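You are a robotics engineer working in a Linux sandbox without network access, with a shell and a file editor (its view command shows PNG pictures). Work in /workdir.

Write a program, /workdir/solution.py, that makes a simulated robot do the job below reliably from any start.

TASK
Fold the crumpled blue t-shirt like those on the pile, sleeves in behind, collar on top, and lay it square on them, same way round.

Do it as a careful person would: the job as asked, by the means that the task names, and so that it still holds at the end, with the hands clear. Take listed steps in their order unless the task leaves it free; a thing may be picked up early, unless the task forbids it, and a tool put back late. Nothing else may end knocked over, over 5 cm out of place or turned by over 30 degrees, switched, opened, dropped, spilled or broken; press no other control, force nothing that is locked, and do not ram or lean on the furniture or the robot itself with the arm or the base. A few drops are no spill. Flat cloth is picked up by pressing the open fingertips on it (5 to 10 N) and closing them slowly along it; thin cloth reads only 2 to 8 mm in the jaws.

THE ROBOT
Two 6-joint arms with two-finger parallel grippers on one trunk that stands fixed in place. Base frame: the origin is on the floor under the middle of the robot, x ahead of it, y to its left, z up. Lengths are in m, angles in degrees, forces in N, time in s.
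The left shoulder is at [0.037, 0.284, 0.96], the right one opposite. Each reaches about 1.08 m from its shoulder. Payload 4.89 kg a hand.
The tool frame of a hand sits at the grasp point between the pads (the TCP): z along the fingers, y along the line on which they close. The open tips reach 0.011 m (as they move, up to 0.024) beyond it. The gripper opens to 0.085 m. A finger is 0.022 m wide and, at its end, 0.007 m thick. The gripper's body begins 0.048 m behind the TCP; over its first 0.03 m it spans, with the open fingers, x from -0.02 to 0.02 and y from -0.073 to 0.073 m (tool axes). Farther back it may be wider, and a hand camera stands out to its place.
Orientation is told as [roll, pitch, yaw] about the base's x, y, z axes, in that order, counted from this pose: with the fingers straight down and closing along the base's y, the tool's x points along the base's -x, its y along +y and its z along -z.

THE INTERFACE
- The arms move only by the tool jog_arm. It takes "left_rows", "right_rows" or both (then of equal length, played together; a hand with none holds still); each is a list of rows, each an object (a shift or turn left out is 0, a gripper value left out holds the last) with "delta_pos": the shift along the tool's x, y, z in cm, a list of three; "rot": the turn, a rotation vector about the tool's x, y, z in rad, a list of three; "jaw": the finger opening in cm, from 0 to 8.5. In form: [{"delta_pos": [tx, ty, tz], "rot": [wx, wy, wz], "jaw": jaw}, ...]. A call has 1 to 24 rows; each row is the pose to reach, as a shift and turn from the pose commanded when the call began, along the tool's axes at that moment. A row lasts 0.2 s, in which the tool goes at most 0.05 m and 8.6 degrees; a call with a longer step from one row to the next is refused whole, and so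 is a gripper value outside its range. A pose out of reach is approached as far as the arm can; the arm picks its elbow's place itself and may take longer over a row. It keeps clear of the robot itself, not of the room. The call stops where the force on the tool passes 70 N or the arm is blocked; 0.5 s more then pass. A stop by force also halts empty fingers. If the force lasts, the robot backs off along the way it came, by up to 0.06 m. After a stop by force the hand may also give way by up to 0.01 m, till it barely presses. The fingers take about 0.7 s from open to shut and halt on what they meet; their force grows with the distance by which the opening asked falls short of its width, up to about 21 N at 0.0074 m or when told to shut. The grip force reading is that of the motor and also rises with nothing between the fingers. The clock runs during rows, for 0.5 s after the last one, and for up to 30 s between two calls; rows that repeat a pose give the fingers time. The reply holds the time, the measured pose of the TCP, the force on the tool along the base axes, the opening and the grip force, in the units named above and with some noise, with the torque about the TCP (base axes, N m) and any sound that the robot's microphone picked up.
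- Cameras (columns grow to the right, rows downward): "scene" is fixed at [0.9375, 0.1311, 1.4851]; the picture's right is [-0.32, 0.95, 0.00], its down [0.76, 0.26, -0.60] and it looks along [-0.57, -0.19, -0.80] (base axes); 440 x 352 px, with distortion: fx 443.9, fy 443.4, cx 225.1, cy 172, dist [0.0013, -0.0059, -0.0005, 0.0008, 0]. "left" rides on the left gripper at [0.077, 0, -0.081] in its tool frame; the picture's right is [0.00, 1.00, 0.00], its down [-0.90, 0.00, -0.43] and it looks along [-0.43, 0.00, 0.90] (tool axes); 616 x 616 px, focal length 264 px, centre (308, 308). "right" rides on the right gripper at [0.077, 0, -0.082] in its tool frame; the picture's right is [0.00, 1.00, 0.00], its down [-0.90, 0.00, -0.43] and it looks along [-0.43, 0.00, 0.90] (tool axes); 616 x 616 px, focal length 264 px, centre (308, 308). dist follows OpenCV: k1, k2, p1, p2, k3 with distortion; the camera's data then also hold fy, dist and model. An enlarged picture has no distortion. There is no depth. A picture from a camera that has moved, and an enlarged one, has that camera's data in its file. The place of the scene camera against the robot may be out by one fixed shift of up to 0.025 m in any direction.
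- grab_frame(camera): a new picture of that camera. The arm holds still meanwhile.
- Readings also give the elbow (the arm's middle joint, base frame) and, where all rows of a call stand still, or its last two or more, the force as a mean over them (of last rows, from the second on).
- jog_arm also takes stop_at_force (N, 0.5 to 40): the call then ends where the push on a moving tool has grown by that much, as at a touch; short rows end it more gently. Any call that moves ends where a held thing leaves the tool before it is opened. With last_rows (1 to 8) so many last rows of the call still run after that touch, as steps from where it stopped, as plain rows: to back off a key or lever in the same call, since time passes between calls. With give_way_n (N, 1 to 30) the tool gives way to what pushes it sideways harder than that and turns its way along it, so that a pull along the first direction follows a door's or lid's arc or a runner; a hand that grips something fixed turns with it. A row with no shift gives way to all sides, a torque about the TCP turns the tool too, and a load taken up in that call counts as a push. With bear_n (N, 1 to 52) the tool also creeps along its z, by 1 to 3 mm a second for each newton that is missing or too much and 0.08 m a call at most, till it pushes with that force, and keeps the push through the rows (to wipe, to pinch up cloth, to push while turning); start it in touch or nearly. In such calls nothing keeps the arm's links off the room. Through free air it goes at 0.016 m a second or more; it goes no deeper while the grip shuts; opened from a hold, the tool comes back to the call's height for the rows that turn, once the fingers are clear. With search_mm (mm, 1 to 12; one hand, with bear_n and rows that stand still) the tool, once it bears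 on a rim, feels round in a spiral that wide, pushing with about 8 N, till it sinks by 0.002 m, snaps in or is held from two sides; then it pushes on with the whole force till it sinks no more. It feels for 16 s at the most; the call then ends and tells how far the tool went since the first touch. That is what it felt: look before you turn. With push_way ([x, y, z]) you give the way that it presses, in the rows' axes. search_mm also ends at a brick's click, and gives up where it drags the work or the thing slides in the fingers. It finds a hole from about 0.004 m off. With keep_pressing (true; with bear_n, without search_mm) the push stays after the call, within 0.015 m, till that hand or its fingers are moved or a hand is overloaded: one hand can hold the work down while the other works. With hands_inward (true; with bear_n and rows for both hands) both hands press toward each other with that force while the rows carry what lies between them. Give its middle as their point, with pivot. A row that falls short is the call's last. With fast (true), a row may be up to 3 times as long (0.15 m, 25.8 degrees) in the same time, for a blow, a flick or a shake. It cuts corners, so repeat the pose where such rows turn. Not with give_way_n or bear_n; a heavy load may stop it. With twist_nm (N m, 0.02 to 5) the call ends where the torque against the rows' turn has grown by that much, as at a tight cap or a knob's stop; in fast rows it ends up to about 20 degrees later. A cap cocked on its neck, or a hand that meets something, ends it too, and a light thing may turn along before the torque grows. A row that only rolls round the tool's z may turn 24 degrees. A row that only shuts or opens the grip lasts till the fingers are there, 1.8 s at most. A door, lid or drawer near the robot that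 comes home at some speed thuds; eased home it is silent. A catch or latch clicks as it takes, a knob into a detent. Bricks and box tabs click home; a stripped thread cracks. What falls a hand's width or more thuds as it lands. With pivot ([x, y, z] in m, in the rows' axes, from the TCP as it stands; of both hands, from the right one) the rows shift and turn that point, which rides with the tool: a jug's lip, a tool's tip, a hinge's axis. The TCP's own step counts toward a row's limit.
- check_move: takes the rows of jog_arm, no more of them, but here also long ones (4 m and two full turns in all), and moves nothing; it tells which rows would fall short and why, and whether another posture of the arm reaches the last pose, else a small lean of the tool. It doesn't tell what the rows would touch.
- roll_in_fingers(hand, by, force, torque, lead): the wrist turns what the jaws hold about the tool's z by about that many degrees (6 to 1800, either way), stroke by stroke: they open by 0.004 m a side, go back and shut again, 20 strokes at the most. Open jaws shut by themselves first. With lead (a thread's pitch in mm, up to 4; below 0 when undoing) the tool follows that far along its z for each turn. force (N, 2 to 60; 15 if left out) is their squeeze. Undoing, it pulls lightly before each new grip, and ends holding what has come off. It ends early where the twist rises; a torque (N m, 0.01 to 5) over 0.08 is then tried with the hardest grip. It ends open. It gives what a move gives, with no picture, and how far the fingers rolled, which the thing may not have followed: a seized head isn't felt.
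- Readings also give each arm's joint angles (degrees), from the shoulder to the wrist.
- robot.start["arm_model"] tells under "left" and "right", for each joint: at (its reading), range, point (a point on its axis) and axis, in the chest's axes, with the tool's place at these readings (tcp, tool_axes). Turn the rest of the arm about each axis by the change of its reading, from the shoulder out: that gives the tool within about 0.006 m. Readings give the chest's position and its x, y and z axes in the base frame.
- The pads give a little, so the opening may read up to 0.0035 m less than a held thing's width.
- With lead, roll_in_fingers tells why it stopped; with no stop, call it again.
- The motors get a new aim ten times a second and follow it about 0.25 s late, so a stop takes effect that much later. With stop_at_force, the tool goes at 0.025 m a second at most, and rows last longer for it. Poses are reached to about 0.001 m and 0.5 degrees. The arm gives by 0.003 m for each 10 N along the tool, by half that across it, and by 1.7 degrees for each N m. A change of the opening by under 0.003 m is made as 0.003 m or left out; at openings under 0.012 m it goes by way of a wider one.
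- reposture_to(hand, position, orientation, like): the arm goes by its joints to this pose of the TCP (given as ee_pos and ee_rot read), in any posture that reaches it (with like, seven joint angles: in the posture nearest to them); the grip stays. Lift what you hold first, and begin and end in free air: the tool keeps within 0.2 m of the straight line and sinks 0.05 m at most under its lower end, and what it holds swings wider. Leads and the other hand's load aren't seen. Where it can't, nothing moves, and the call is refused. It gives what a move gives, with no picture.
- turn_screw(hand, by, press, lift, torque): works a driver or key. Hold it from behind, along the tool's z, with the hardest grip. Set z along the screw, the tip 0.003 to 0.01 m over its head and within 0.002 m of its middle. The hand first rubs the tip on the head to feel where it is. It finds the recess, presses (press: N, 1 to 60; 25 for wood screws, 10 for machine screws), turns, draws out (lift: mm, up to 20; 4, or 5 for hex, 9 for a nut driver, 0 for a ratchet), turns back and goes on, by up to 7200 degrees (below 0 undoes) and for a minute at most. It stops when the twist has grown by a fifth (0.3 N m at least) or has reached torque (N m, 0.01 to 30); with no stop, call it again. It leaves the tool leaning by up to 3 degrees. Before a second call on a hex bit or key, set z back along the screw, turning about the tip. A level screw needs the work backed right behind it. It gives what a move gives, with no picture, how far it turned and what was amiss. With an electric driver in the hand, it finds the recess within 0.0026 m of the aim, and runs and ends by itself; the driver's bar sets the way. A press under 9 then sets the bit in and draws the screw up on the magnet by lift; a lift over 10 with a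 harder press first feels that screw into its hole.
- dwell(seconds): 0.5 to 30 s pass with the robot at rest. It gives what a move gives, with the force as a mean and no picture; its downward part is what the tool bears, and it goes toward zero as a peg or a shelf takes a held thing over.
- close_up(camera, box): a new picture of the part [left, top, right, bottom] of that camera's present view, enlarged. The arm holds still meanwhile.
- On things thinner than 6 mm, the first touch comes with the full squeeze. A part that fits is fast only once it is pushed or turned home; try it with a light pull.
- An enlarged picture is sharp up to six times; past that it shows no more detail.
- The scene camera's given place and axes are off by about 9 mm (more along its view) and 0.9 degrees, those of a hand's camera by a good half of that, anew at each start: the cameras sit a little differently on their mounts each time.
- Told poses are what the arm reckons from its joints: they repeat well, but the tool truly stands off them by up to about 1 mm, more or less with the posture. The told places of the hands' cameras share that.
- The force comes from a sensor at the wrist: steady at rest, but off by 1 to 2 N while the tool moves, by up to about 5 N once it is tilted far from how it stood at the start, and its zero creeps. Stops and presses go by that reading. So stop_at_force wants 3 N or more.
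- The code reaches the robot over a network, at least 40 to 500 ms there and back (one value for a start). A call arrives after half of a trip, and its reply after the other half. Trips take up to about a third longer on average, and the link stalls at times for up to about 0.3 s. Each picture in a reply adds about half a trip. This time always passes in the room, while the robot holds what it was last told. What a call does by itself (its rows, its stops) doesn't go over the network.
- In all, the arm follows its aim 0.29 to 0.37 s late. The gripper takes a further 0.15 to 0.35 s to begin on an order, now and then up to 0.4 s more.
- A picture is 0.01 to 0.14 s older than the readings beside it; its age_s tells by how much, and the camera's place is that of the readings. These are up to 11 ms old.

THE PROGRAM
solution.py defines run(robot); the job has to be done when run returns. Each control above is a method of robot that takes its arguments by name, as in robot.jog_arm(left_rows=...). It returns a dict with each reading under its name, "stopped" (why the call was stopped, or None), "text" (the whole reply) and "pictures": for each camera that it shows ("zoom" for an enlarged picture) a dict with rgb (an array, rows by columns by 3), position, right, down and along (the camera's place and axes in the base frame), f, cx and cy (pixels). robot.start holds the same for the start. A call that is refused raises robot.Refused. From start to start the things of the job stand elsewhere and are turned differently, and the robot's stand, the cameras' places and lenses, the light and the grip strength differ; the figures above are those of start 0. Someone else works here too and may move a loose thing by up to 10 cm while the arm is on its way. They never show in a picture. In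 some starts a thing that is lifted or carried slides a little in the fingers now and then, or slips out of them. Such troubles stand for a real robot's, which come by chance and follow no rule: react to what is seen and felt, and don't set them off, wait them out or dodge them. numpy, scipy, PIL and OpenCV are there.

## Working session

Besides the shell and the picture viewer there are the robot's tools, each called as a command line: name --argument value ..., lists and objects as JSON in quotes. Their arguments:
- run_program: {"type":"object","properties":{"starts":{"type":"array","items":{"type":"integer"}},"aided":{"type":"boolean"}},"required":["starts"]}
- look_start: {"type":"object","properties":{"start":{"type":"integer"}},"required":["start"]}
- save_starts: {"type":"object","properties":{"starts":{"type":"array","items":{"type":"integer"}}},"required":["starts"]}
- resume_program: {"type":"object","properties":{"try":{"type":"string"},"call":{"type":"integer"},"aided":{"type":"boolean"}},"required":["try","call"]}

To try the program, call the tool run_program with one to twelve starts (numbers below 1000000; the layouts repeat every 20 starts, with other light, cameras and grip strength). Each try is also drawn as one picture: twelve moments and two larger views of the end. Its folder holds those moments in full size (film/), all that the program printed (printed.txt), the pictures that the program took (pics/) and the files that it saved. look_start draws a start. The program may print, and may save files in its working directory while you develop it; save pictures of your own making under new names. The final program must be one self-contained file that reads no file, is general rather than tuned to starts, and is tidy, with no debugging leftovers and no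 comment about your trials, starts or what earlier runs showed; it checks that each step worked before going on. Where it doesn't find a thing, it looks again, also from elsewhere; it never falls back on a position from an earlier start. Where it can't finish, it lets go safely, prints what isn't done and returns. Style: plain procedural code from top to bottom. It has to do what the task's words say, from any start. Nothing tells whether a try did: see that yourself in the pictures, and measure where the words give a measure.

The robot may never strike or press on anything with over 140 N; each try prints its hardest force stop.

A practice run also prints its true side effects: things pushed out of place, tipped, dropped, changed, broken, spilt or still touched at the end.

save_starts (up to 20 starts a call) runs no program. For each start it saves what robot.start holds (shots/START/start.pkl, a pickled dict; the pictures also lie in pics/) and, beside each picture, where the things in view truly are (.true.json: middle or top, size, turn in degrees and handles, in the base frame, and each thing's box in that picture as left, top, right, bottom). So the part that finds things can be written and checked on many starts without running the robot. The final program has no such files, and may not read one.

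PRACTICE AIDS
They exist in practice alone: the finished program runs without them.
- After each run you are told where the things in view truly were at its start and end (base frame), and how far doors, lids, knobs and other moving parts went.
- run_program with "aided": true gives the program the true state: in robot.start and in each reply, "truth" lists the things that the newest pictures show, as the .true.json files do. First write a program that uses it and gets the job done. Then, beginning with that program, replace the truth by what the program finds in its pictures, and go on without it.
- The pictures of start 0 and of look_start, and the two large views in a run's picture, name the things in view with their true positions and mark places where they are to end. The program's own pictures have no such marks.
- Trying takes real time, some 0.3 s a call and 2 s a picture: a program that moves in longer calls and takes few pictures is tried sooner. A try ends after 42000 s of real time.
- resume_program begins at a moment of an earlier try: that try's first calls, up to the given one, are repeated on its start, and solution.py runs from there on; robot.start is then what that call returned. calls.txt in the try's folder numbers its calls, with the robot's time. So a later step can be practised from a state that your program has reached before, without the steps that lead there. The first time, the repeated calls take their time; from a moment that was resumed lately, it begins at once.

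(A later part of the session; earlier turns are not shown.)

View /workdir/v/a.jpg

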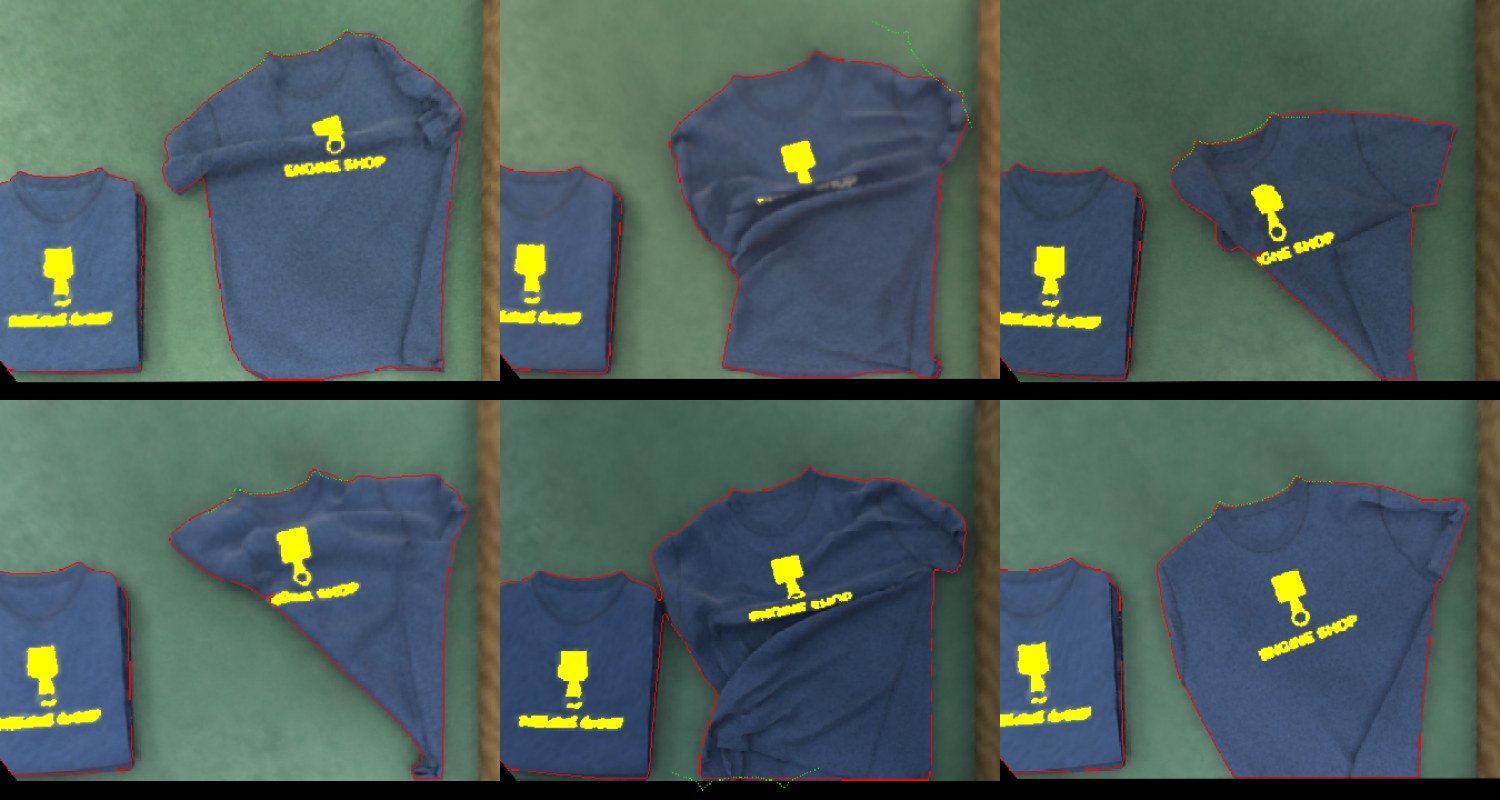

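```bash
cd /workdir && ls && cat build.sh && cat src/a_motion.py
```

```text
base.py
build.sh
exp.py
fling2d.py
kin.py
marks.sh
mock.py
mont.py
pair.py
pics
plan.py
runs
shots
solution.py
src
start0
t1.py
util.py
v
cd /workdir; cat src/a_motion.py src/b_vision.py ${1:-src/c_exp.py} src/z_debug.py > solution.py
import numpy as np
import cv2
from scipy import ndimage
from scipy.spatial.transform import Rotation

UP = np.array([0.0, 0.0, 1.0])
HANDS = ('left', 'right')
state = {}


class Failed(Exception):
    """A step could not be done."""


def unit(v):
    v = np.asarray(v, float)
    return v / np.linalg.norm(v, axis=-1, keepdims=True)


def way(degrees):
    return np.array([np.cos(np.radians(degrees)), np.sin(np.radians(degrees))])


def heading(v):
    return float(np.degrees(np.arctan2(v[1], v[0])))


def wrap(degrees, period=360):
    return (degrees + period / 2) % period - period / 2


# ---------------------------------------------------------------- the arms

def place(hand):
    return np.array(state['reading'][hand + '_ee_pos'], float)


def axes(hand):
    turn = Rotation.from_euler('xyz', state['reading'][hand + '_ee_rot'], degrees=True)
    return turn.as_matrix() * [-1, 1, -1]


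def aimed(yaw, lean):
    """Tool axes with level jaws, the fingers leaning from straight down toward the heading yaw."""
    angles = np.stack(np.broadcast_arrays(0.0, -np.asarray(lean, float), yaw), -1)
    return Rotation.from_euler('xyz', angles, degrees=True).as_matrix() * [-1, 1, -1]


def aim_of(hand):
    frame = axes(hand)
    yaw = heading(frame[:2, 1]) - 90
    return wrap(yaw), float(np.degrees(np.arctan2(frame[:2, 2] @ way(yaw), -frame[2, 2])))


def box_gap(points, low, high):
    return np.linalg.norm(np.maximum(np.maximum(low - points, points - high), 0), axis=-1)


def posture(hand, tcp, frames):
    """Balls that cover the arm (LINKS, then the gripper) and its room to its own limits, for each tool frame."""
    side = 1 if hand == 'right' else -1
    base = np.array([0.06, -0.42 * side, 0.96])
    across, closing, fingers = frames[..., 0], frames[..., 1], frames[..., 2]
    wrist = tcp - 0.242 * fingers
    radius = np.linalg.norm((wrist - base)[:, :2], axis=1)
    swing = np.arctan2(wrist[:, 1] - base[1], wrist[:, 0] - base[0])
    swing -= side * np.arcsin(np.minimum(0.134 / radius, 1))
    ahead = np.stack([np.cos(swing), np.sin(swing), 0 * swing], 1)
    inward = side * np.cross(UP, ahead)
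    link = np.cross(fingers, side * inward)
    bend = np.linalg.norm(link, axis=1)
    link /= bend[:, None] + 1e-9
    forearm = wrist - 0.1 * link - 0.127 * inward
    out, high = ((forearm - base) * ahead).sum(1), forearm[:, 2] - base[2]
    reach = np.hypot(out, high)
    fold = np.arccos(np.clip((reach ** 2 - 0.425 ** 2 - 0.392 ** 2) / (2 * 0.425 * 0.392), -1, 1))
    rise = np.arctan2(out, high) - np.arctan2(0.392 * np.sin(fold), 0.425 + 0.392 * np.cos(fold))
    elbow = base + 0.425 * (np.sin(rise)[:, None] * ahead + np.cos(rise)[:, None] * UP)
    roll = np.arccos(np.clip(-(link * across).sum(1), -1, 1))
    balls = [base + (elbow - base) * t + 0.138 * inward for t in (0.5, 0.75)]
    balls += [elbow + t * inward for t in (0.165, 0.07, -0.03)]
    balls += [elbow + (forearm - elbow) * t for t in np.linspace(0.125, 1, 8)]
    balls += [forearm - 0.03 * inward, forearm + 0.06 * inward, wrist - 0.1 * link, wrist, tcp - 0.17 * fingers, tcp - 0.11 * fingers]
    balls += [tcp - 0.06 * fingers + s * closing for s in (-0.04, 0.04)] + [tcp - 0.09 * fingers + 0.075 * across]
    limits = [(0.816 - reach) * 2, (reach - 0.22) / 2, (radius - 0.17) / 2, (bend - 0.3) / 4, (np.radians(168) - roll) / 4]
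    return np.stack(balls), np.min(limits, 0)


def body(hand, tcp=None, frame=None):
    return posture(hand, place(hand) if tcp is None else tcp, (axes(hand) if frame is None else frame)[None])[0][:, 0]


def room(hand, tcp, frames, other):
    """How much room (m) the arm has with the tool at tcp, for each tool frame; other is the other arm's body."""
    balls, limits = posture(hand, np.asarray(tcp, float), frames)
    radii = RADII[:, None]
    apart = (balls ** 2).sum(-1)[..., None] + (other ** 2).sum(-1) - 2 * balls @ other.T
    gaps = [limits, ((np.sqrt(np.abs(apart)) - RADII).min(-1) - radii).min(0) - 0.02,
            (box_gap(balls, *state['panel']) - radii).min(0),
            (box_gap(balls, *state['table']) - radii).min(0) + 0.01,
            (box_gap(balls[5:-3], *STAND) - radii[5:-3]).min(0) - 0.03]
    if 'pile_box' in state:
        gaps.append((box_gap(balls, *state['pile_box']) - radii).min(0) + 0.01)
    return np.min(gaps, 0)


RADII = np.array([0.06] * 5 + [0.045] * 11 + [0.055, 0.045, 0.045] + [0.022] * 3)
STAND = np.array([-0.2, -0.6, 0.0]), np.array([0.17, 0.6, 0.8])
YAWS, LEANS = (g.ravel() for g in np.meshgrid(np.arange(-180, 180, 10.0), np.arange(-100, 101, 10.0)))
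FRAMES = aimed(YAWS, LEANS)
OTHER = {'left': 'right', 'right': 'left'}


def turning(yaw, lean):
    return (wrap(YAWS[:, None] - yaw) ** 2 + (LEANS[:, None] - lean) ** 2) / 900


TURNING = turning(YAWS, LEANS).astype('f4')


def crowding(hand, tcp, other):
    return 40 * np.maximum(0.035 - room(hand, tcp, FRAMES, other), 0) ** 2 / 0.035 ** 2


def plan(hand, points, others, last=None, like=None):
    """The tool's (yaw, lean) at each point: turning little, with room, and ending at last if given."""
    cost, trail = turning(*aim_of(hand))[:, 0], []
    for i, (point, other) in enumerate(zip(points, others)):
        if i:
            total = TURNING + cost.astype('f4')
            trail.append(total.argmin(1))
            cost = total[np.arange(len(cost)), trail[-1]]
        cost = cost + crowding(hand, point, other) + 0.02 * (LEANS / 30) ** 2
        if like is not None:
            cost = cost + 0.3 * turning(*like)[:, 0]
    if last is not None:
        cost = cost + 100 * turning(*last)[:, 0]
    chosen = [cost.argmin()]
    for back in reversed(trail):
        chosen.insert(0, back[chosen[0]])
    aims = [(YAWS[k], LEANS[k]) for k in chosen]
    return aims if last is None else aims[:-1] + [last]


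def call(name, **arguments):
    reply = getattr(state['robot'], name)(**arguments)
    state['reading'] = reply
    trace(name, reply)
    return reply


def play(poses, jaw=None, **options):
    """Run the hands through poses (hand -> list of (position, axes)), one pose a row."""
    count = len(next(iter(poses.values())))
    size = int(np.ceil(count / np.ceil(count / 24)))
    for first in range(0, count, size):
        rows = {}
        for hand, track in poses.items():
            origin, frame = place(hand), axes(hand)
            rows[hand + '_rows'] = [{'delta_pos': (100 * frame.T @ (p - origin)).tolist(),
                                     'rot': Rotation.from_matrix(frame.T @ f).as_rotvec().tolist()}
                                    for p, f in track[first:first + size]]
            if jaw is not None:
                rows[hand + '_rows'][0]['jaw'] = jaw
        reply = call('jog_arm', **rows, **options)
        if first + size < count and any(np.linalg.norm(place(h) - t[first + size][0]) > 0.0495 * (1 + 2 * ('fast' in options))
                                        for h, t in poses.items()):
            raise Failed('an arm could not follow its path')
        if reply['stopped']:
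            break
    return reply


def move(paths, speed=0.24, ends=None, like=None, jaw=None, **options):
    """Move the hands together through their points (hand -> list of positions, equally many)."""
    corners = {h: np.vstack([place(h), np.array(p, float)]) for h, p in paths.items()}
    legs = np.max([np.linalg.norm(np.diff(c, axis=0), axis=1) for c in corners.values()], 0)
    marks = np.concatenate([[0]] + [i + np.arange(1, n + 1) / n for i, n in enumerate(np.ceil(legs / 0.09 + 1e-6))])
    spots = {h: np.stack([np.interp(marks, np.arange(len(c)), c[:, k]) for k in range(3)], 1) for h, c in corners.items()}
    bodies = {h: [body(h)] * (len(marks) - 1) for h in HANDS}
    if len(paths) == 2:
        bodies['right'] = [body('right', p, aimed(heading(p - [0.06, -0.42, 0]), 45)) for p in spots['right'][1:]]
    tracks = {}
    for hand in ('left', 'right', 'left') if len(paths) == 2 else paths:
        points = spots[hand]
        aims = plan(hand, points[1:], bodies[OTHER[hand]], (ends or {}).get(hand), (like or {}).get(hand))
        bodies[hand] = [body(hand, point, aimed(*aim)) for point, aim in zip(points[1:], aims)]
        aims = np.array([aim_of(hand)] + aims)
        aims[:, 0] = np.unwrap(aims[:, 0], period=360)
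        tracks[hand] = np.hstack([points, aims])
    if speed > 0.25:
        options['fast'] = True
    needs = [np.maximum(np.linalg.norm(np.diff(t[:, :3], axis=0), axis=1) / (0.2 * speed),
                        np.linalg.norm(np.diff(t[:, 3:], axis=0), axis=1) / (14 if speed > 0.25 else 7.5)) for t in tracks.values()]
    clock = np.concatenate([[0], np.cumsum(np.max(needs, 0) + 1e-6)])
    ticks = np.linspace(0, clock[-1], int(np.ceil(clock[-1])) + 1)[1:]
    poses = {}
    for hand, track in tracks.items():
        rows = np.stack([np.interp(ticks, clock, track[:, k]) for k in range(5)], 1)
        poses[hand] = list(zip(rows[:, :3], aimed(rows[:, 3], rows[:, 4])))
    return play(poses, jaw, **options)


def shift(offsets, speed=0.2, jaw=None, **options):
    """Move the hands straight by their offsets, without turning them."""
    count = max(1, int(np.ceil(max(np.linalg.norm(o) for o in offsets.values()) / (0.2 * speed))))
    return play({h: [(place(h) + np.array(o) * (i + 1) / count, axes(h)) for i in range(count)]
                 for h, o in offsets.items()}, jaw, **options)


def grip(hands, opening):
    return call('jog_arm', **{hand + '_rows': [{'jaw': opening}] for hand in hands})


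def holds(hand):
    return state['reading'][hand + '_gripper_width'] > 0.001
```

```bash
cd /workdir && cat src/b_vision.py && cat src/c_exp.py && cat src/z_debug.py
```

```text
# ---------------------------------------------------------------- seeing

CORNER, CELL, CELLS = np.array([0.30, -0.30]), 0.002, (470, 600)
GRID = np.stack(np.meshgrid(*[CORNER[k] + CELL * np.arange(CELLS[k]) for k in (0, 1)], indexing='ij'), -1)
CLEAR_ROWS = 342        # rows of a hand camera's picture that the open fingers leave free


def spot(frame, u, v):
    """The place u toward the collar and v to the left of a frame (origin, heading)."""
    origin, angle = frame
    return origin + np.multiply.outer(u, way(angle)) + np.multiply.outer(v, way(angle + 90))


def local(frame, points):
    return (points - frame[0]) @ np.stack([way(frame[1]), way(frame[1] + 90)], 1)


def project(picture, points):
    offset = np.asarray(points, float) - picture['position']
    depth = np.maximum(offset @ picture['along'], 1e-3)
    return np.stack([picture['cx'] + picture['f'] * (offset @ picture['right']) / depth,
                     picture['cy'] + picture['f'] * (offset @ picture['down']) / depth], -1)


def survey(picture, height, without_pile=False):
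    """Maps of the level at that height: where there is blue cloth, and where its white print is."""
    rgb = picture['rgb'].astype('f4')
    free = np.zeros(rgb.shape[:2], 'u1')
    free[:CLEAR_ROWS] = 1
    if without_pile:
        rim = spot(state['pile'], np.array([-1, 1, 1, -1]) * (LENGTH / 2 + 0.014), np.array([-1, -1, 1, 1]) * (WIDTH / 2 + 0.014))
        prism = [np.append(p, z) for p in rim for z in (state['top'], state['pile_top'])]
        cv2.fillConvexPoly(free, cv2.convexHull(project(picture, prism).round().astype('i4')), 0)
    pixel = project(picture, np.dstack([GRID, np.full(CELLS, height)])).astype('f4')
    free = cv2.remap(free, pixel[..., 0], pixel[..., 1], cv2.INTER_NEAREST) > 0
    free &= (GRID[..., 1] > -0.2) & (GRID[..., 0] < 1.2)
    sharp = cv2.remap(rgb, pixel[..., 0], pixel[..., 1], cv2.INTER_LINEAR)
    light = np.log(cv2.GaussianBlur(sharp, (0, 0), 1.0) + 4)
    blue = (light[..., 2] - light[..., 1] > 0.06) & (light[..., 2] - light[..., 0] > 0.22) & free
    blue = cv2.morphologyEx(blue.astype('u1'), cv2.MORPH_OPEN, np.ones((2, 2), 'u1')) > 0
    if blue.sum() < 300:
        return blue & False, blue & False
    bright = (sharp[..., 0] > 1.75 * np.median(sharp[blue, 0]) + 10) & (light[..., 2] - light[..., 1] > -0.1)
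    bright &= ndimage.binary_fill_holes(ndimage.binary_closing(blue, iterations=8)) & free
    return ndimage.binary_fill_holes(blue | ndimage.binary_dilation(bright)), bright


def pieces(mask):
    """The connected parts of a map, the largest first."""
    count, labels, stats, _ = cv2.connectedComponentsWithStats(mask.astype('u1'))
    return [labels == 1 + k for k in np.argsort(-stats[1:, 4]) if stats[1 + k, 4] > 300]


def covered(mask, points):
    cell = np.clip(((points - CORNER) / CELL).round().astype(int), 0, np.array(CELLS) - 1)
    return mask[cell[..., 0], cell[..., 1]]


def find_print(white):
    """The frame of the chest print (middle of its line of text, heading to the collar) and how whole it is."""
    points = GRID[white]
    if len(points) < 120:
        return None
    angles = np.arange(-90, 90, 0.5)
    rows = points @ way(angles)
    counts = np.stack([np.histogram(r - r.mean(), np.arange(-0.3, 0.3, 0.002))[0] for r in rows.T]).astype(float)
    bands = ndimage.uniform_filter1d(counts, 9, axis=1)
    near = np.abs(wrap(angles - angles[bands.max(1).argmax()], 180)) < 8
    best = np.argmax((ndimage.gaussian_filter1d(counts, 1, axis=1) ** 2).sum(1) * near)
    angle, level = angles[best], rows[:, best].mean() - 0.299 + 0.002 * bands[best].argmax()
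    text = np.abs(rows[:, best] - level) < 0.016
    if text.all():
        return None
    if np.median(rows[~text, best]) < level:
        angle = wrap(angle + 180)
    uv = local((np.zeros(2), angle), points)
    low, high = np.percentile(uv[text, 1], [0.5, 99.5])
    middle, top = uv[text, 0].mean(), np.percentile(uv[~text, 0], 99)
    emblem = np.median(uv[~text, 1])
    across = (low + high) / 2 if high - low > TEXT_WIDTH - 0.012 else emblem
    return {'frame': (spot((np.zeros(2), angle), middle, across), angle),
            'width': high - low, 'height': top - middle, 'skew': emblem - (low + high) / 2}


def fit_outline(mask, shape, frame, reach, turn):
    """Lay the points shape (u, v) on the outline of mask, near frame: the best frame and its mean miss."""
    gaps = np.minimum(np.abs(ndimage.distance_transform_edt(mask) - ndimage.distance_transform_edt(~mask)) * CELL, 0.02)
    for step in (0.005, 0.001):
        offsets = np.stack(np.meshgrid(*[np.arange(-reach, reach + 1e-6, step)] * 2), -1).reshape(-1, 2)
        tries = [(covered(gaps, spot((frame[0], a), *shape.T) + offsets[:, None]).mean(1), a)
                 for a in frame[1] + np.linspace(-turn, turn, 13)]
        misses, angle = min(tries, key=lambda t: t[0].min())
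        frame, reach, turn = (frame[0] + offsets[misses.argmin()], angle), 0.006, turn / 5
    return frame, misses.min()


def polyline(corners, step=0.005):
    corners = np.array(corners, float)
    run_up = np.concatenate([[0], np.cumsum(np.linalg.norm(np.diff(corners, axis=0), axis=1))])
    return np.stack([np.interp(np.arange(0, run_up[-1], step), run_up, corners[:, k]) for k in (0, 1)], 1)


def mirrored(half):
    return half + [(u, -v) for u, v in reversed(half)]


# The shirt in the frame of its print, and the size of a folded one.
TEXT_WIDTH, PRINT_HEIGHT = 0.187, 0.123
NECK, HEM, HALF = 0.275, -0.375, 0.24
LENGTH, WIDTH = 0.372, 0.286
COLLAR = polyline(mirrored([(0.243, 0.135), (0.262, 0.086), (0.278, 0.074), (0.263, 0.055), (0.256, 0.02)]))


def edge_along(mask, start, direction, reach=0.6):
    """How far the mask goes on from start in that direction."""
    steps = np.arange(0, reach, 0.001)
    inside = covered(mask, start + steps[:, None] * direction)
    return steps[np.argmin(inside)] if not inside.all() else reach


def tip_toward(points, direction, depth=0.03):
    """Where to pinch the point of the cloth that lies farthest that way, and which way it points."""
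    tip = points[np.argmax(points @ direction)]
    near = np.linalg.norm(points - tip, axis=1)
    return points[near < depth].mean(0), heading(tip - points[near < 0.05].mean(0))


def pinch_aim(hand, spot, along, slack=30):
    """The least leaning aim with room at the spot whose jaws close across the heading along."""
    other = body(OTHER[hand])
    cost = crowding(hand, spot, other) + (LEANS / 15) ** 2 + (wrap(YAWS - along, 180) / slack) ** 2
    cost += (wrap(YAWS - aim_of(hand)[0]) / 120) ** 2
    best = np.argmin(cost)
    if room(hand, spot, FRAMES[best:best + 1], other)[0] < 0.005:
        raise Failed('the cloth lies out of reach')
    return YAWS[best], LEANS[best]


def pinch(hand, xy, along, opening=3.5, level=0.74, slack=30):
    aim = pinch_aim(hand, np.append(xy, level + 0.025), along, slack)
    frame = aimed(*aim)
    spot = np.append(xy, level) - 0.0235 * frame[:, 2] + 0.011 * abs(frame[2, 0]) * UP
    move({hand: [spot + 0.09 * UP, spot + 0.012 * UP]}, speed=0.35, ends={hand: aim}, like={hand: aim}, jaw=opening)
    play({hand: [(spot + d * UP, frame) for d in (0.008, 0.004, 0, -0.004)]}, stop_at_force=4)
    grip([hand], 0)
    shift({hand: 0.04 * UP}, speed=0.1)
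    mark('pinched', hand, np.round(xy, 3), aim)


def park():
    here = place('right')
    aside = min(here[1], -0.38) if here[0] > 0.43 else here[1]
    shift({'right': [0, aside - here[1], 0]})
    shift({'right': [0.32 - here[0], 0, 0]})


def overview():
    move({'left': [place('left') + 0.06 * UP, (0.66, 0.14, 1.33)]}, speed=0.4, ends={'left': (0, 18)}, jaw=8.5)
    return shirt_points('left')


def kind(hand):
    c = np.array(truth()['own_corners'])
    d = np.linalg.norm(c - place(hand), axis=1)
    mark(hand, 'holds', int(d.argmin()), np.round(d, 3))
    return int(d.argmin())


def stretch(limit, ease=0.015):
    gap = place('left') - place('right')
    move({'right': [place('left') - unit(gap) * limit]}, speed=0.1, stop_at_force=3)
    span = np.linalg.norm(place('left') - place('right'))
    mark('span', round(span, 3))
    return span - ease


def tail_to_right():
    move({'left': [(0.58, 0.1, 1.2), (0.5, 0.08, 1.56)], 'right': [place('right'), (0.3, -0.22, 1.12)]}, speed=0.32)
    kind('left')
    move({'left': [(0.62, 0.16, 1.41), (0.92, 0.34, 1.02)], 'right': [place('right'), (0.42, 0.04, 1.1)]}, ends={'right': (30, 15)})
    pinch('right', *tip_toward(shirt_points('right'), way(210)))


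def tail_to_left():
    move({'right': [(0.56, 0.1, 1.1)], 'left': [(0.8, 0.32, 1.02)]}, speed=0.32)
    grip(['left'], 8.5)
    move({'right': [(0.58, 0.12, 1.25), (0.66, 0.16, 1.56)], 'left': [(0.8, 0.45, 1.1), (0.62, 0.5, 1.1)]}, speed=0.32)
    kind('right')
    move({'right': [(0.55, 0.12, 1.43), (0.27, 0.0, 1.12)], 'left': [place('left'), (0.68, 0.2, 1.12)]}, ends={'left': (0, 5)})
    pinch('left', *tip_toward(shirt_points('left'), way(15)))


def run(robot):
    state.update(robot=robot, reading=robot.start)
    state['panel'] = np.array([0.455, -0.25, 0]), np.array([1.23, -0.2, 1.30])
    state['table'] = np.array([0.41, -0.2, 0.70]), np.array([1.21, 1.0, 0.74])
    xs = [0.5912, 0.5376, 0.5919, 0.6207, 0.5693, 0.5316, 0.6429, 0.533, 0.5365, 0.5884, 0.5279, 0.5452]
    v = int(np.argmin(np.abs(np.array(xs) - place('left')[0])))
    park()
    move({'right': [(0.28, -0.2, 1.1)]}, ends={'right': (20, 0)})
    pinch('left', *tip_toward(overview(), way([90, 110, 70, 135, 45, 0, 90, 110, 70, 180, 90, 20][v])), opening=3)
    tail_to_right()
    tail_to_left()
    for attempt in range(2):
        l0 = np.array([0.93, 0.3, 1.25])
        u = np.append(way(22), 0)
        move({'left': [(0.7, 0.25, 1.1), l0], 'right': [(0.33, 0.03, 1.2), l0 - 0.58 * u]}, speed=0.3)
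        span = stretch(0.75, 0.03) if v < 4 else 0.62
        kl, kr = kind('left'), kind('right')
        lefts = np.array([(0.95, 0.33, 1.2), (0.97, -0.02, 0.92)])
        move({'left': lefts, 'right': lefts - span * np.c_[way(np.array([16, 8])).T, [0, 0]]})
        grip(['left'], 8.5)
        pts = overview()
        c = np.array(truth()['own_corners'])
        xy, along = tip_toward(pts, way(98))
        mark('apex', np.round(xy, 3), 'corner', np.linalg.norm(c[:, :2] - xy, axis=1).round(3))
        pinch('left', xy, along)
        if kr < 2 or attempt:
            break
        move({'left': [(0.65, 0.2, 1.0)]})
        grip(['right'], 8.5)
        tail_to_right()
    r0, l0 = np.array([0.5, 0.22, 1.25]), np.array([0.89, 0.36, 1.38])
    move({'right': [(0.36, 0.0, 1.1), r0], 'left': [(0.72, 0.25, 1.15), l0]}, speed=0.3)
    span = stretch(0.6, 0.02 + 0.02 * (v % 2))
    kind('left'), kind('right')
    rights = np.array([(0.43, 0.28, 1.22), (0.43, 0.3, 1.12), (0.43, 0.1, 0.95), (0.43, -0.05, 0.82), (0.43, -0.1, 0.785)])
    lefts = np.array([(0.9, 0.46, 1.38), (0.92, 0.46, 1.31), (0.94, 0.17, 1.04), (0.95, -0.06, 0.83), (0.95, -0.13, 0.785)])
    rights[:, 0] = lefts[:, 0] - np.sqrt(span ** 2 - ((lefts - rights)[:, 1:] ** 2).sum(1))
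    move({'right': rights, 'left': lefts}, speed=0.2)
    grip(HANDS, 4)
    shift({'left': [-0.02, 0, 0.08], 'right': 0.08 * UP})
    move({'right': [(0.3, -0.15, 1.05)], 'left': [(0.8, 0, 1.05)]}, speed=0.35)
    overview()
    state['robot'].close_up(camera='left', box=[128, 10, 488, 370])

import time, os
T0 = time.time()


def log(*a):
    with open('log.txt', 'a') as f:
        print(*a, file=f)


def truth():
    for t in state['reading'].get('truth', []) or []:
        if 'own_corners' in t:
            return t


def trace(name, r):
    state['n'] = state.get('n', 0) + 1
    if 'left_ee_pos' not in r:
        return
    t = truth()
    log(f"#{state['n']} t={r['time_s']} w={time.time()-T0:.0f}", *[f"{h[0]}:{r[h+'_ee_pos']} a({aim_of(h)[0]:.0f},{aim_of(h)[1]:.0f}) F{r[h+'_force']} w{1000*r[h+'_gripper_width']:.1f} g{r[h+'_gripper_force']}" for h in HANDS],
        '\n     T %s n%s open %s' % (t['own_corners'], t['neck'], t['lies_open']) if t else '')
    for k in r:
        if k not in ('stopped', 'text', 'time_s', 'truth', 'pictures', 'arm_model') and not k.startswith(('left_', 'right_', 'chest', 'left joints', 'right joints')):
            log('  !!', k, r[k])
    if r['stopped'] and 'as much as was asked' not in r['stopped']:
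        log('  !! stopped:', r['stopped'])


def mark(*a):
    log('==', *a)


_run = run


def run(robot):
    try:
        _run(robot)
    except Exception as e:
        import traceback
        log(traceback.format_exc())
        print('ERR', repr(e)[:100])
```

```bash
cd /workdir && cat mock.py t1.py && cat plan.py mont.py marks.sh && cat pair.py
```

```text
"""Kinematic stand-in for the robot: checks row limits, reach and clearances, draws flat polygons."""
import numpy as np, cv2, pickle, sys, os, importlib.util, time
from scipy.spatial.transform import Rotation as Rot
import kin
def aimof(f):
    y=np.arctan2(f[1,1],f[0,1])-np.pi/2
    return '(%d,%d)'%(round((np.degrees(y)+180)%360-180),round(np.degrees(np.arctan2(f[0,2]*np.cos(y)+f[1,2]*np.sin(y),-f[2,2]))))
class Refused(Exception): pass
class Mock:
    Refused=Refused
    def __init__(s,i=0,scene=None,verbose=True):
        s.start=pickle.load(open(f'/workdir/shots/{i}/start.pkl','rb'))
        s.p={h:np.array(s.start[h+'_ee_pos']) for h in ('left','right')}
        s.R={h:kin.rpy(*s.start[h+'_ee_rot']) for h in s.p}
        s.w={h:0.085 for h in s.p}; s.t=0; s.n=0; s.scene=scene; s.verbose=verbose; s.truth=None; s.j={}; s.cpu=time.process_time(); s.think=0
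    def reply(s,stopped=None):
        r={'stopped':stopped,'text':'','time_s':round(s.t,1),'pictures':{}}
        for h in s.p:
            r[h+'_ee_pos']=s.p[h].round(4).tolist()
            r[h+'_ee_rot']=Rot.from_matrix(s.R[h]@kin.DOWN).as_euler('xyz',degrees=True).round(1).tolist()
            r[h+'_force']=[0,0,0]; r[h+'_gripper_width']=s.w[h]; r[h+'_gripper_force']=20
        if s.truth: r['truth']=s.truth(s)
        s.cpu=time.process_time()
        return r
    def jog_arm(s,left_rows=None,right_rows=None,fast=False,stop_at_force=None,**kw):
        s.think+=time.process_time()-s.cpu
        s.n+=1; rows={h:r for h,r in (('left',left_rows),('right',right_rows)) if r}
        n={len(r) for r in rows.values()}; assert len(n)==1; n=n.pop(); assert 1<=n<=24
        p0,R0=dict(s.p),dict(s.R); worst={}; k=3 if fast else 1
        def w(name,v,i):
            if name not in worst or v<worst[name][0]: worst[name]=(v,i)
        for i in range(n):
            for h,r in rows.items():
                p=p0[h]+R0[h]@np.array(r[i].get('delta_pos',[0,0,0]))/100; R=R0[h]@Rot.from_rotvec(r[i].get('rot',[0,0,0])).as_matrix()
                if np.linalg.norm(p-s.p[h])>0.05*k or np.degrees(Rot.from_matrix(R@s.R[h].T).magnitude())>8.6*k: raise Refused(f'row {i} too far')
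                s.p[h],s.R[h]=p,R
                if 'jaw' in r[i]: assert 0<=r[i]['jaw']<=8.5; s.w[h]=max(0.003,r[i]['jaw']/100)
            K={h:kin.ik(h,s.p[h],s.R[h]) for h in s.p}
            for h in rows:
                q=K[h]
                if q is None: w(h+' inner',-1,i); continue
                w(h+' reach',0.816-q['L']+0.012,i)
                if 'caps' not in q: continue
                w(h+' panel',kin.panel(q),i); w(h+' table',kin.table(q)+0.01,i)
                w(h+' stand',kin.boxdist(q['caps'][2:6],np.array([-0.2,-0.6,0]),np.array([0.17,0.6,0.8]))-0.02,i)
                w(h+' sing',(q['sing']-0.2)/4,i); w(h+' j7',(175-abs(q['j'][6]))/300,i); w(h+' j4',(164-q['j'][3])/300,i)
                if h in s.j: w(h+' jump',(45*k-abs(q['j']-s.j[h]).max())/300,i)
                s.j[h]=q['j']
            if all(q and 'caps' in q for q in K.values()): w('arms',kin.armdist(K['left'],K['right'])-0.01,i)
        s.t+=0.2*n+0.9+(1.2 if n==1 else 0)+(0.8 if stop_at_force else 0)
        bad={a:(round(float(v),3),i) for a,(v,i) in worst.items() if v<0.014}
        if s.verbose or bad: print(s.n,'t=%.0f'%s.t,n,*[f'{h[0]}{s.p[h].round(2)}{aimof(s.R[h])}' for h in rows],'BAD '+str(bad) if bad else '')
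        return s.reply('as much as was asked' if stop_at_force else None)
    def dwell(s,seconds): s.n+=1; s.t+=seconds; return s.reply()
    def picture(s,camera,box=None):
        s.n+=1; s.t+=0.4
        if camera=='scene': return {'pictures':{'scene':s.start['pictures']['scene']},'text':'','stopped':None}
        R=s.R[camera]; pic={'position':s.p[camera]+R@[0.077,0,-0.081],'right':R@[0,1,0],'down':R@[-0.9025,0,-0.4307],'along':R@[-0.4307,0,0.9025],'f':263.7,'cx':308.,'cy':308.}
        if box is not None:
            z=616/max(box[2]-box[0],box[3]-box[1]); pic.update(f=263.7*z,cx=(308-box[0])*z,cy=(308-box[1])*z)
        u,v=np.meshgrid(np.arange(616),np.arange(616))
        d=pic['along']+((u-pic['cx'])/pic['f'])[...,None]*pic['right']+((v-pic['cy'])/pic['f'])[...,None]*pic['down']
        im=np.zeros((616,616,3),'u1'); im[:]=(150,145,130)
        def paint(poly,z,col):
            t=(z-pic['position'][2])/d[...,2]; P=pic['position'][:2]+d[...,:2]*t[...,None]
            m=np.zeros((1400,1600),'u1'); cv2.fillPoly(m,[((np.array(poly)[:,::-1]+[0.4,0])*1000).astype('i4')],1)
            k=cv2.remap(m,((P[...,1]+0.4)*1000).astype('f4'),(P[...,0]*1000).astype('f4'),cv2.INTER_NEAREST)
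            im[(k>0)&(t>0)]=col
        paint([(0.41,-0.2),(1.21,-0.2),(1.21,1),(0.41,1)],0.74,(90,120,97))
        for item in s.scene(s): paint(*item)
        pic['rgb']=im; s.cpu=time.process_time()
        return {'pictures':{'zoom' if box is not None else camera:pic},'text':'','stopped':None}
    def grab_frame(s,camera): return s.picture(camera)
    def close_up(s,camera,box): return s.picture(camera,box)
    def check_move(s,**kw): return {'text':''}
BLUE=(60,78,105)
def load(path='/workdir/solution.py'):
    os.makedirs('/tmp/mock',exist_ok=True); os.chdir('/tmp/mock')
    if os.path.exists('log.txt'): os.remove('log.txt')
    spec=importlib.util.spec_from_file_location('sol',path); m=importlib.util.module_from_spec(spec); spec.loader.exec_module(m); return m
import mock, numpy as np, sys
for case in (0,1):
    m=mock.load()
    def scene(s):
        import inspect
        names=[f.function for f in inspect.stack()]
        tip,d=((0.53,0.1),30) if 'tail_to_right' in names else ((0.68,0.17),195) if 'tail_to_left' in names else ((0.69,0.06),270) if s.n<10 else ([(0.56,0.25),(0.8,0.3)][case],270)
        tip=np.array(tip); d=m.way(d); e=np.array([-d[1],d[0]])
        return [([tip,tip+0.2*d+0.1*e,tip+0.2*d-0.1*e],0.745,mock.BLUE)]
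    r=mock.Mock(case*3,scene,verbose=case==0)
    def truth(s):
        l,rr=s.p['left'].tolist(),s.p['right'].tolist()
        c=[l,[0,0,0],rr,[0.65,0.25,0.74]] if case==1 else [rr,[0,0,0],l,[0.55,0.07,0.74]]
        return [dict(own_corners=c,neck=0,lies_open=0)]
    r.truth=truth
    m.run(r); print('think',r.think,'t',r.t)
"""python3 plan.py out cols height z files... : plan views (robot's view: +x up, +y left)"""
import sys, util, cv2, numpy as np, mont
def view(f,z=0.745,x0=0.33,x1=1.17,y0=-0.24,y1=0.56,s=0.0015):
    im=util.rect(util.loadpic(f),z,x0,x1,y0,y1,s)[::-1,::-1,::-1].copy()
    for x in np.arange(0.3,1.3,0.1):
        for y in np.arange(-0.2,1.0,0.1):
            cv2.circle(im,(int((y1-y)/s),int((x1-x)/s)),1,(0,255,255),-1)
        cv2.putText(im,'%.1f'%x,(2,int((x1-x)/s)+4),0,0.4,(0,255,255),1)
    for y in np.arange(-0.2,1.0,0.2): cv2.putText(im,'%.1f'%y,(int((y1-y)/s)-10,im.shape[0]-4),0,0.4,(0,255,255),1)
    cv2.putText(im,f.replace('runs/','').replace('pics/','').replace('start','s')[:-4],(30,18),0,0.6,(0,0,255),2)
    return im
if __name__=='__main__':
    mont.mont([view(f,float(sys.argv[4])) for f in sys.argv[5:]],sys.argv[1],int(sys.argv[2]),int(sys.argv[3]))
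import sys,cv2,numpy as np,glob
def mont(files,out,cols=4,h=400,rot=False,label=True):
    ims=[]
    for f in files:
        m=cv2.imread(f) if isinstance(f,str) else f
        if rot: m=m[::-1,::-1].copy()
        m=cv2.resize(m,(int(m.shape[1]*h/m.shape[0]),h),interpolation=cv2.INTER_AREA)
        if label and isinstance(f,str): cv2.putText(m,f.replace('runs/','').replace('pics/','').replace('start','s')[:-4],(3,14),0,0.45,(0,255,255),1)
        ims.append(m)
    w=max(m.shape[1] for m in ims)
    ims=[cv2.copyMakeBorder(m,0,0,0,w-m.shape[1],0) for m in ims]
    while len(ims)%cols: ims.append(np.zeros_like(ims[0]))
    cv2.imwrite(out,np.vstack([np.hstack(ims[i:i+cols]) for i in range(0,len(ims),cols)]),[cv2.IMWRITE_JPEG_QUALITY,88])
if __name__=='__main__':
    mont(sys.argv[4:],sys.argv[1],int(sys.argv[2]),abs(int(sys.argv[3])),int(sys.argv[3])<0)
for d in runs/$1_start*; do echo "-- ${d#runs/}"; grep -E '^==|!!' $d/log.txt | grep -v 'as much as was asked' | grep -v '!! stopped:' | sed 's/np.float64//g; s/== //; s/[()]//g; s/  */ /g; s/; the commanded.*//' | cut -c1-${2:-70} | tr '\n' ';'; echo; done
import sys; sys.path.insert(0,'/workdir')
import numpy as np, mock
m=mock.load()
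m.state['panel'] = np.array([0.455, -0.25, 0]), np.array([1.23, -0.2, 1.30])
m.state['table'] = np.array([0.41, -0.2, 0.70]), np.array([1.21, 1.0, 0.74])
FAR=np.zeros((22,3))+9
def pair(r,l,n=25,maxlean=100):
    r,l=np.array(r,float),np.array(l,float)
    a=np.where(abs(m.LEANS)<=maxlean,m.room('right',r,m.FRAMES,FAR),-1); b=np.where(abs(m.LEANS)<=maxlean,m.room('left',l,m.FRAMES,FAR),-1)
    def pick(v):
        k=np.where(v>min(0.02,v.max()-0.01))[0]; return k[np.linspace(0,len(k)-1,min(len(k),120)).astype(int)]
    ia,ib=pick(a),pick(b)
    A=m.posture('right',r,m.FRAMES[ia])[0].transpose(1,0,2); B=m.posture('left',l,m.FRAMES[ib])[0].transpose(1,0,2)
    d=np.sqrt(abs((A**2).sum(-1).reshape(-1,1)+(B**2).sum(-1).reshape(1,-1)-2*A.reshape(-1,3)@B.reshape(-1,3).T)).reshape(len(ia),22,len(ib),22)
    d=(d-m.RADII[None,:,None,None]-m.RADII).min((1,3))-0.015
    s=np.minimum(d,np.minimum(a[ia][:,None],b[ib][None])); i,j=np.unravel_index(s.argmax(),s.shape)
    return s.max(),(m.YAWS[ia[i]],m.LEANS[ia[i]]),(m.YAWS[ib[j]],m.LEANS[ib[j]])
if __name__=='__main__':
  for xr,xl,dz,dy in ((0.42,0.93,0,0),(0.42,0.90,0.12,0.1),(0.33,0.84,0,0),(0.33,0.81,0.12,0.1)):
    print('xr',xr,'xl',xl,'left is higher by',dz,'and further left by',dy); ys=np.arange(-0.15,0.5,0.08); print('     ',' '.join('%5.2f'%y for y in ys))
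    for z in (1.35,1.25,1.15,1.05,0.95,0.8):
        print('%.2f '%z,' '.join('%5.0f'%(1000*pair((xr,y,z),(xl,y+dy,z+dz))[0]) for y in ys))
```

```bash
cd /workdir && ls runs/007_start0/pics && ls v | tail -20 && python3 plan.py v/r1.jpg 4 420 0.745 $(for s in 0 2 4 6 8 9 10 11; do ls runs/007_start$s/pics/*left.png | tail -1; done)
```

```text
000_left.json
000_left.png
000_right.json
000_right.png
000_scene.json
000_scene.png
006_left.json
006_left.png
016_right.json
016_right.png
028_left.json
028_left.png
042_left.json
042_left.png
060_left.json
060_left.png
061_zoom.json
061_zoom.png
a.jpg
b.jpg
starts0.jpg
starts1.jpg
starts2.jpg
starts3.jpg
```

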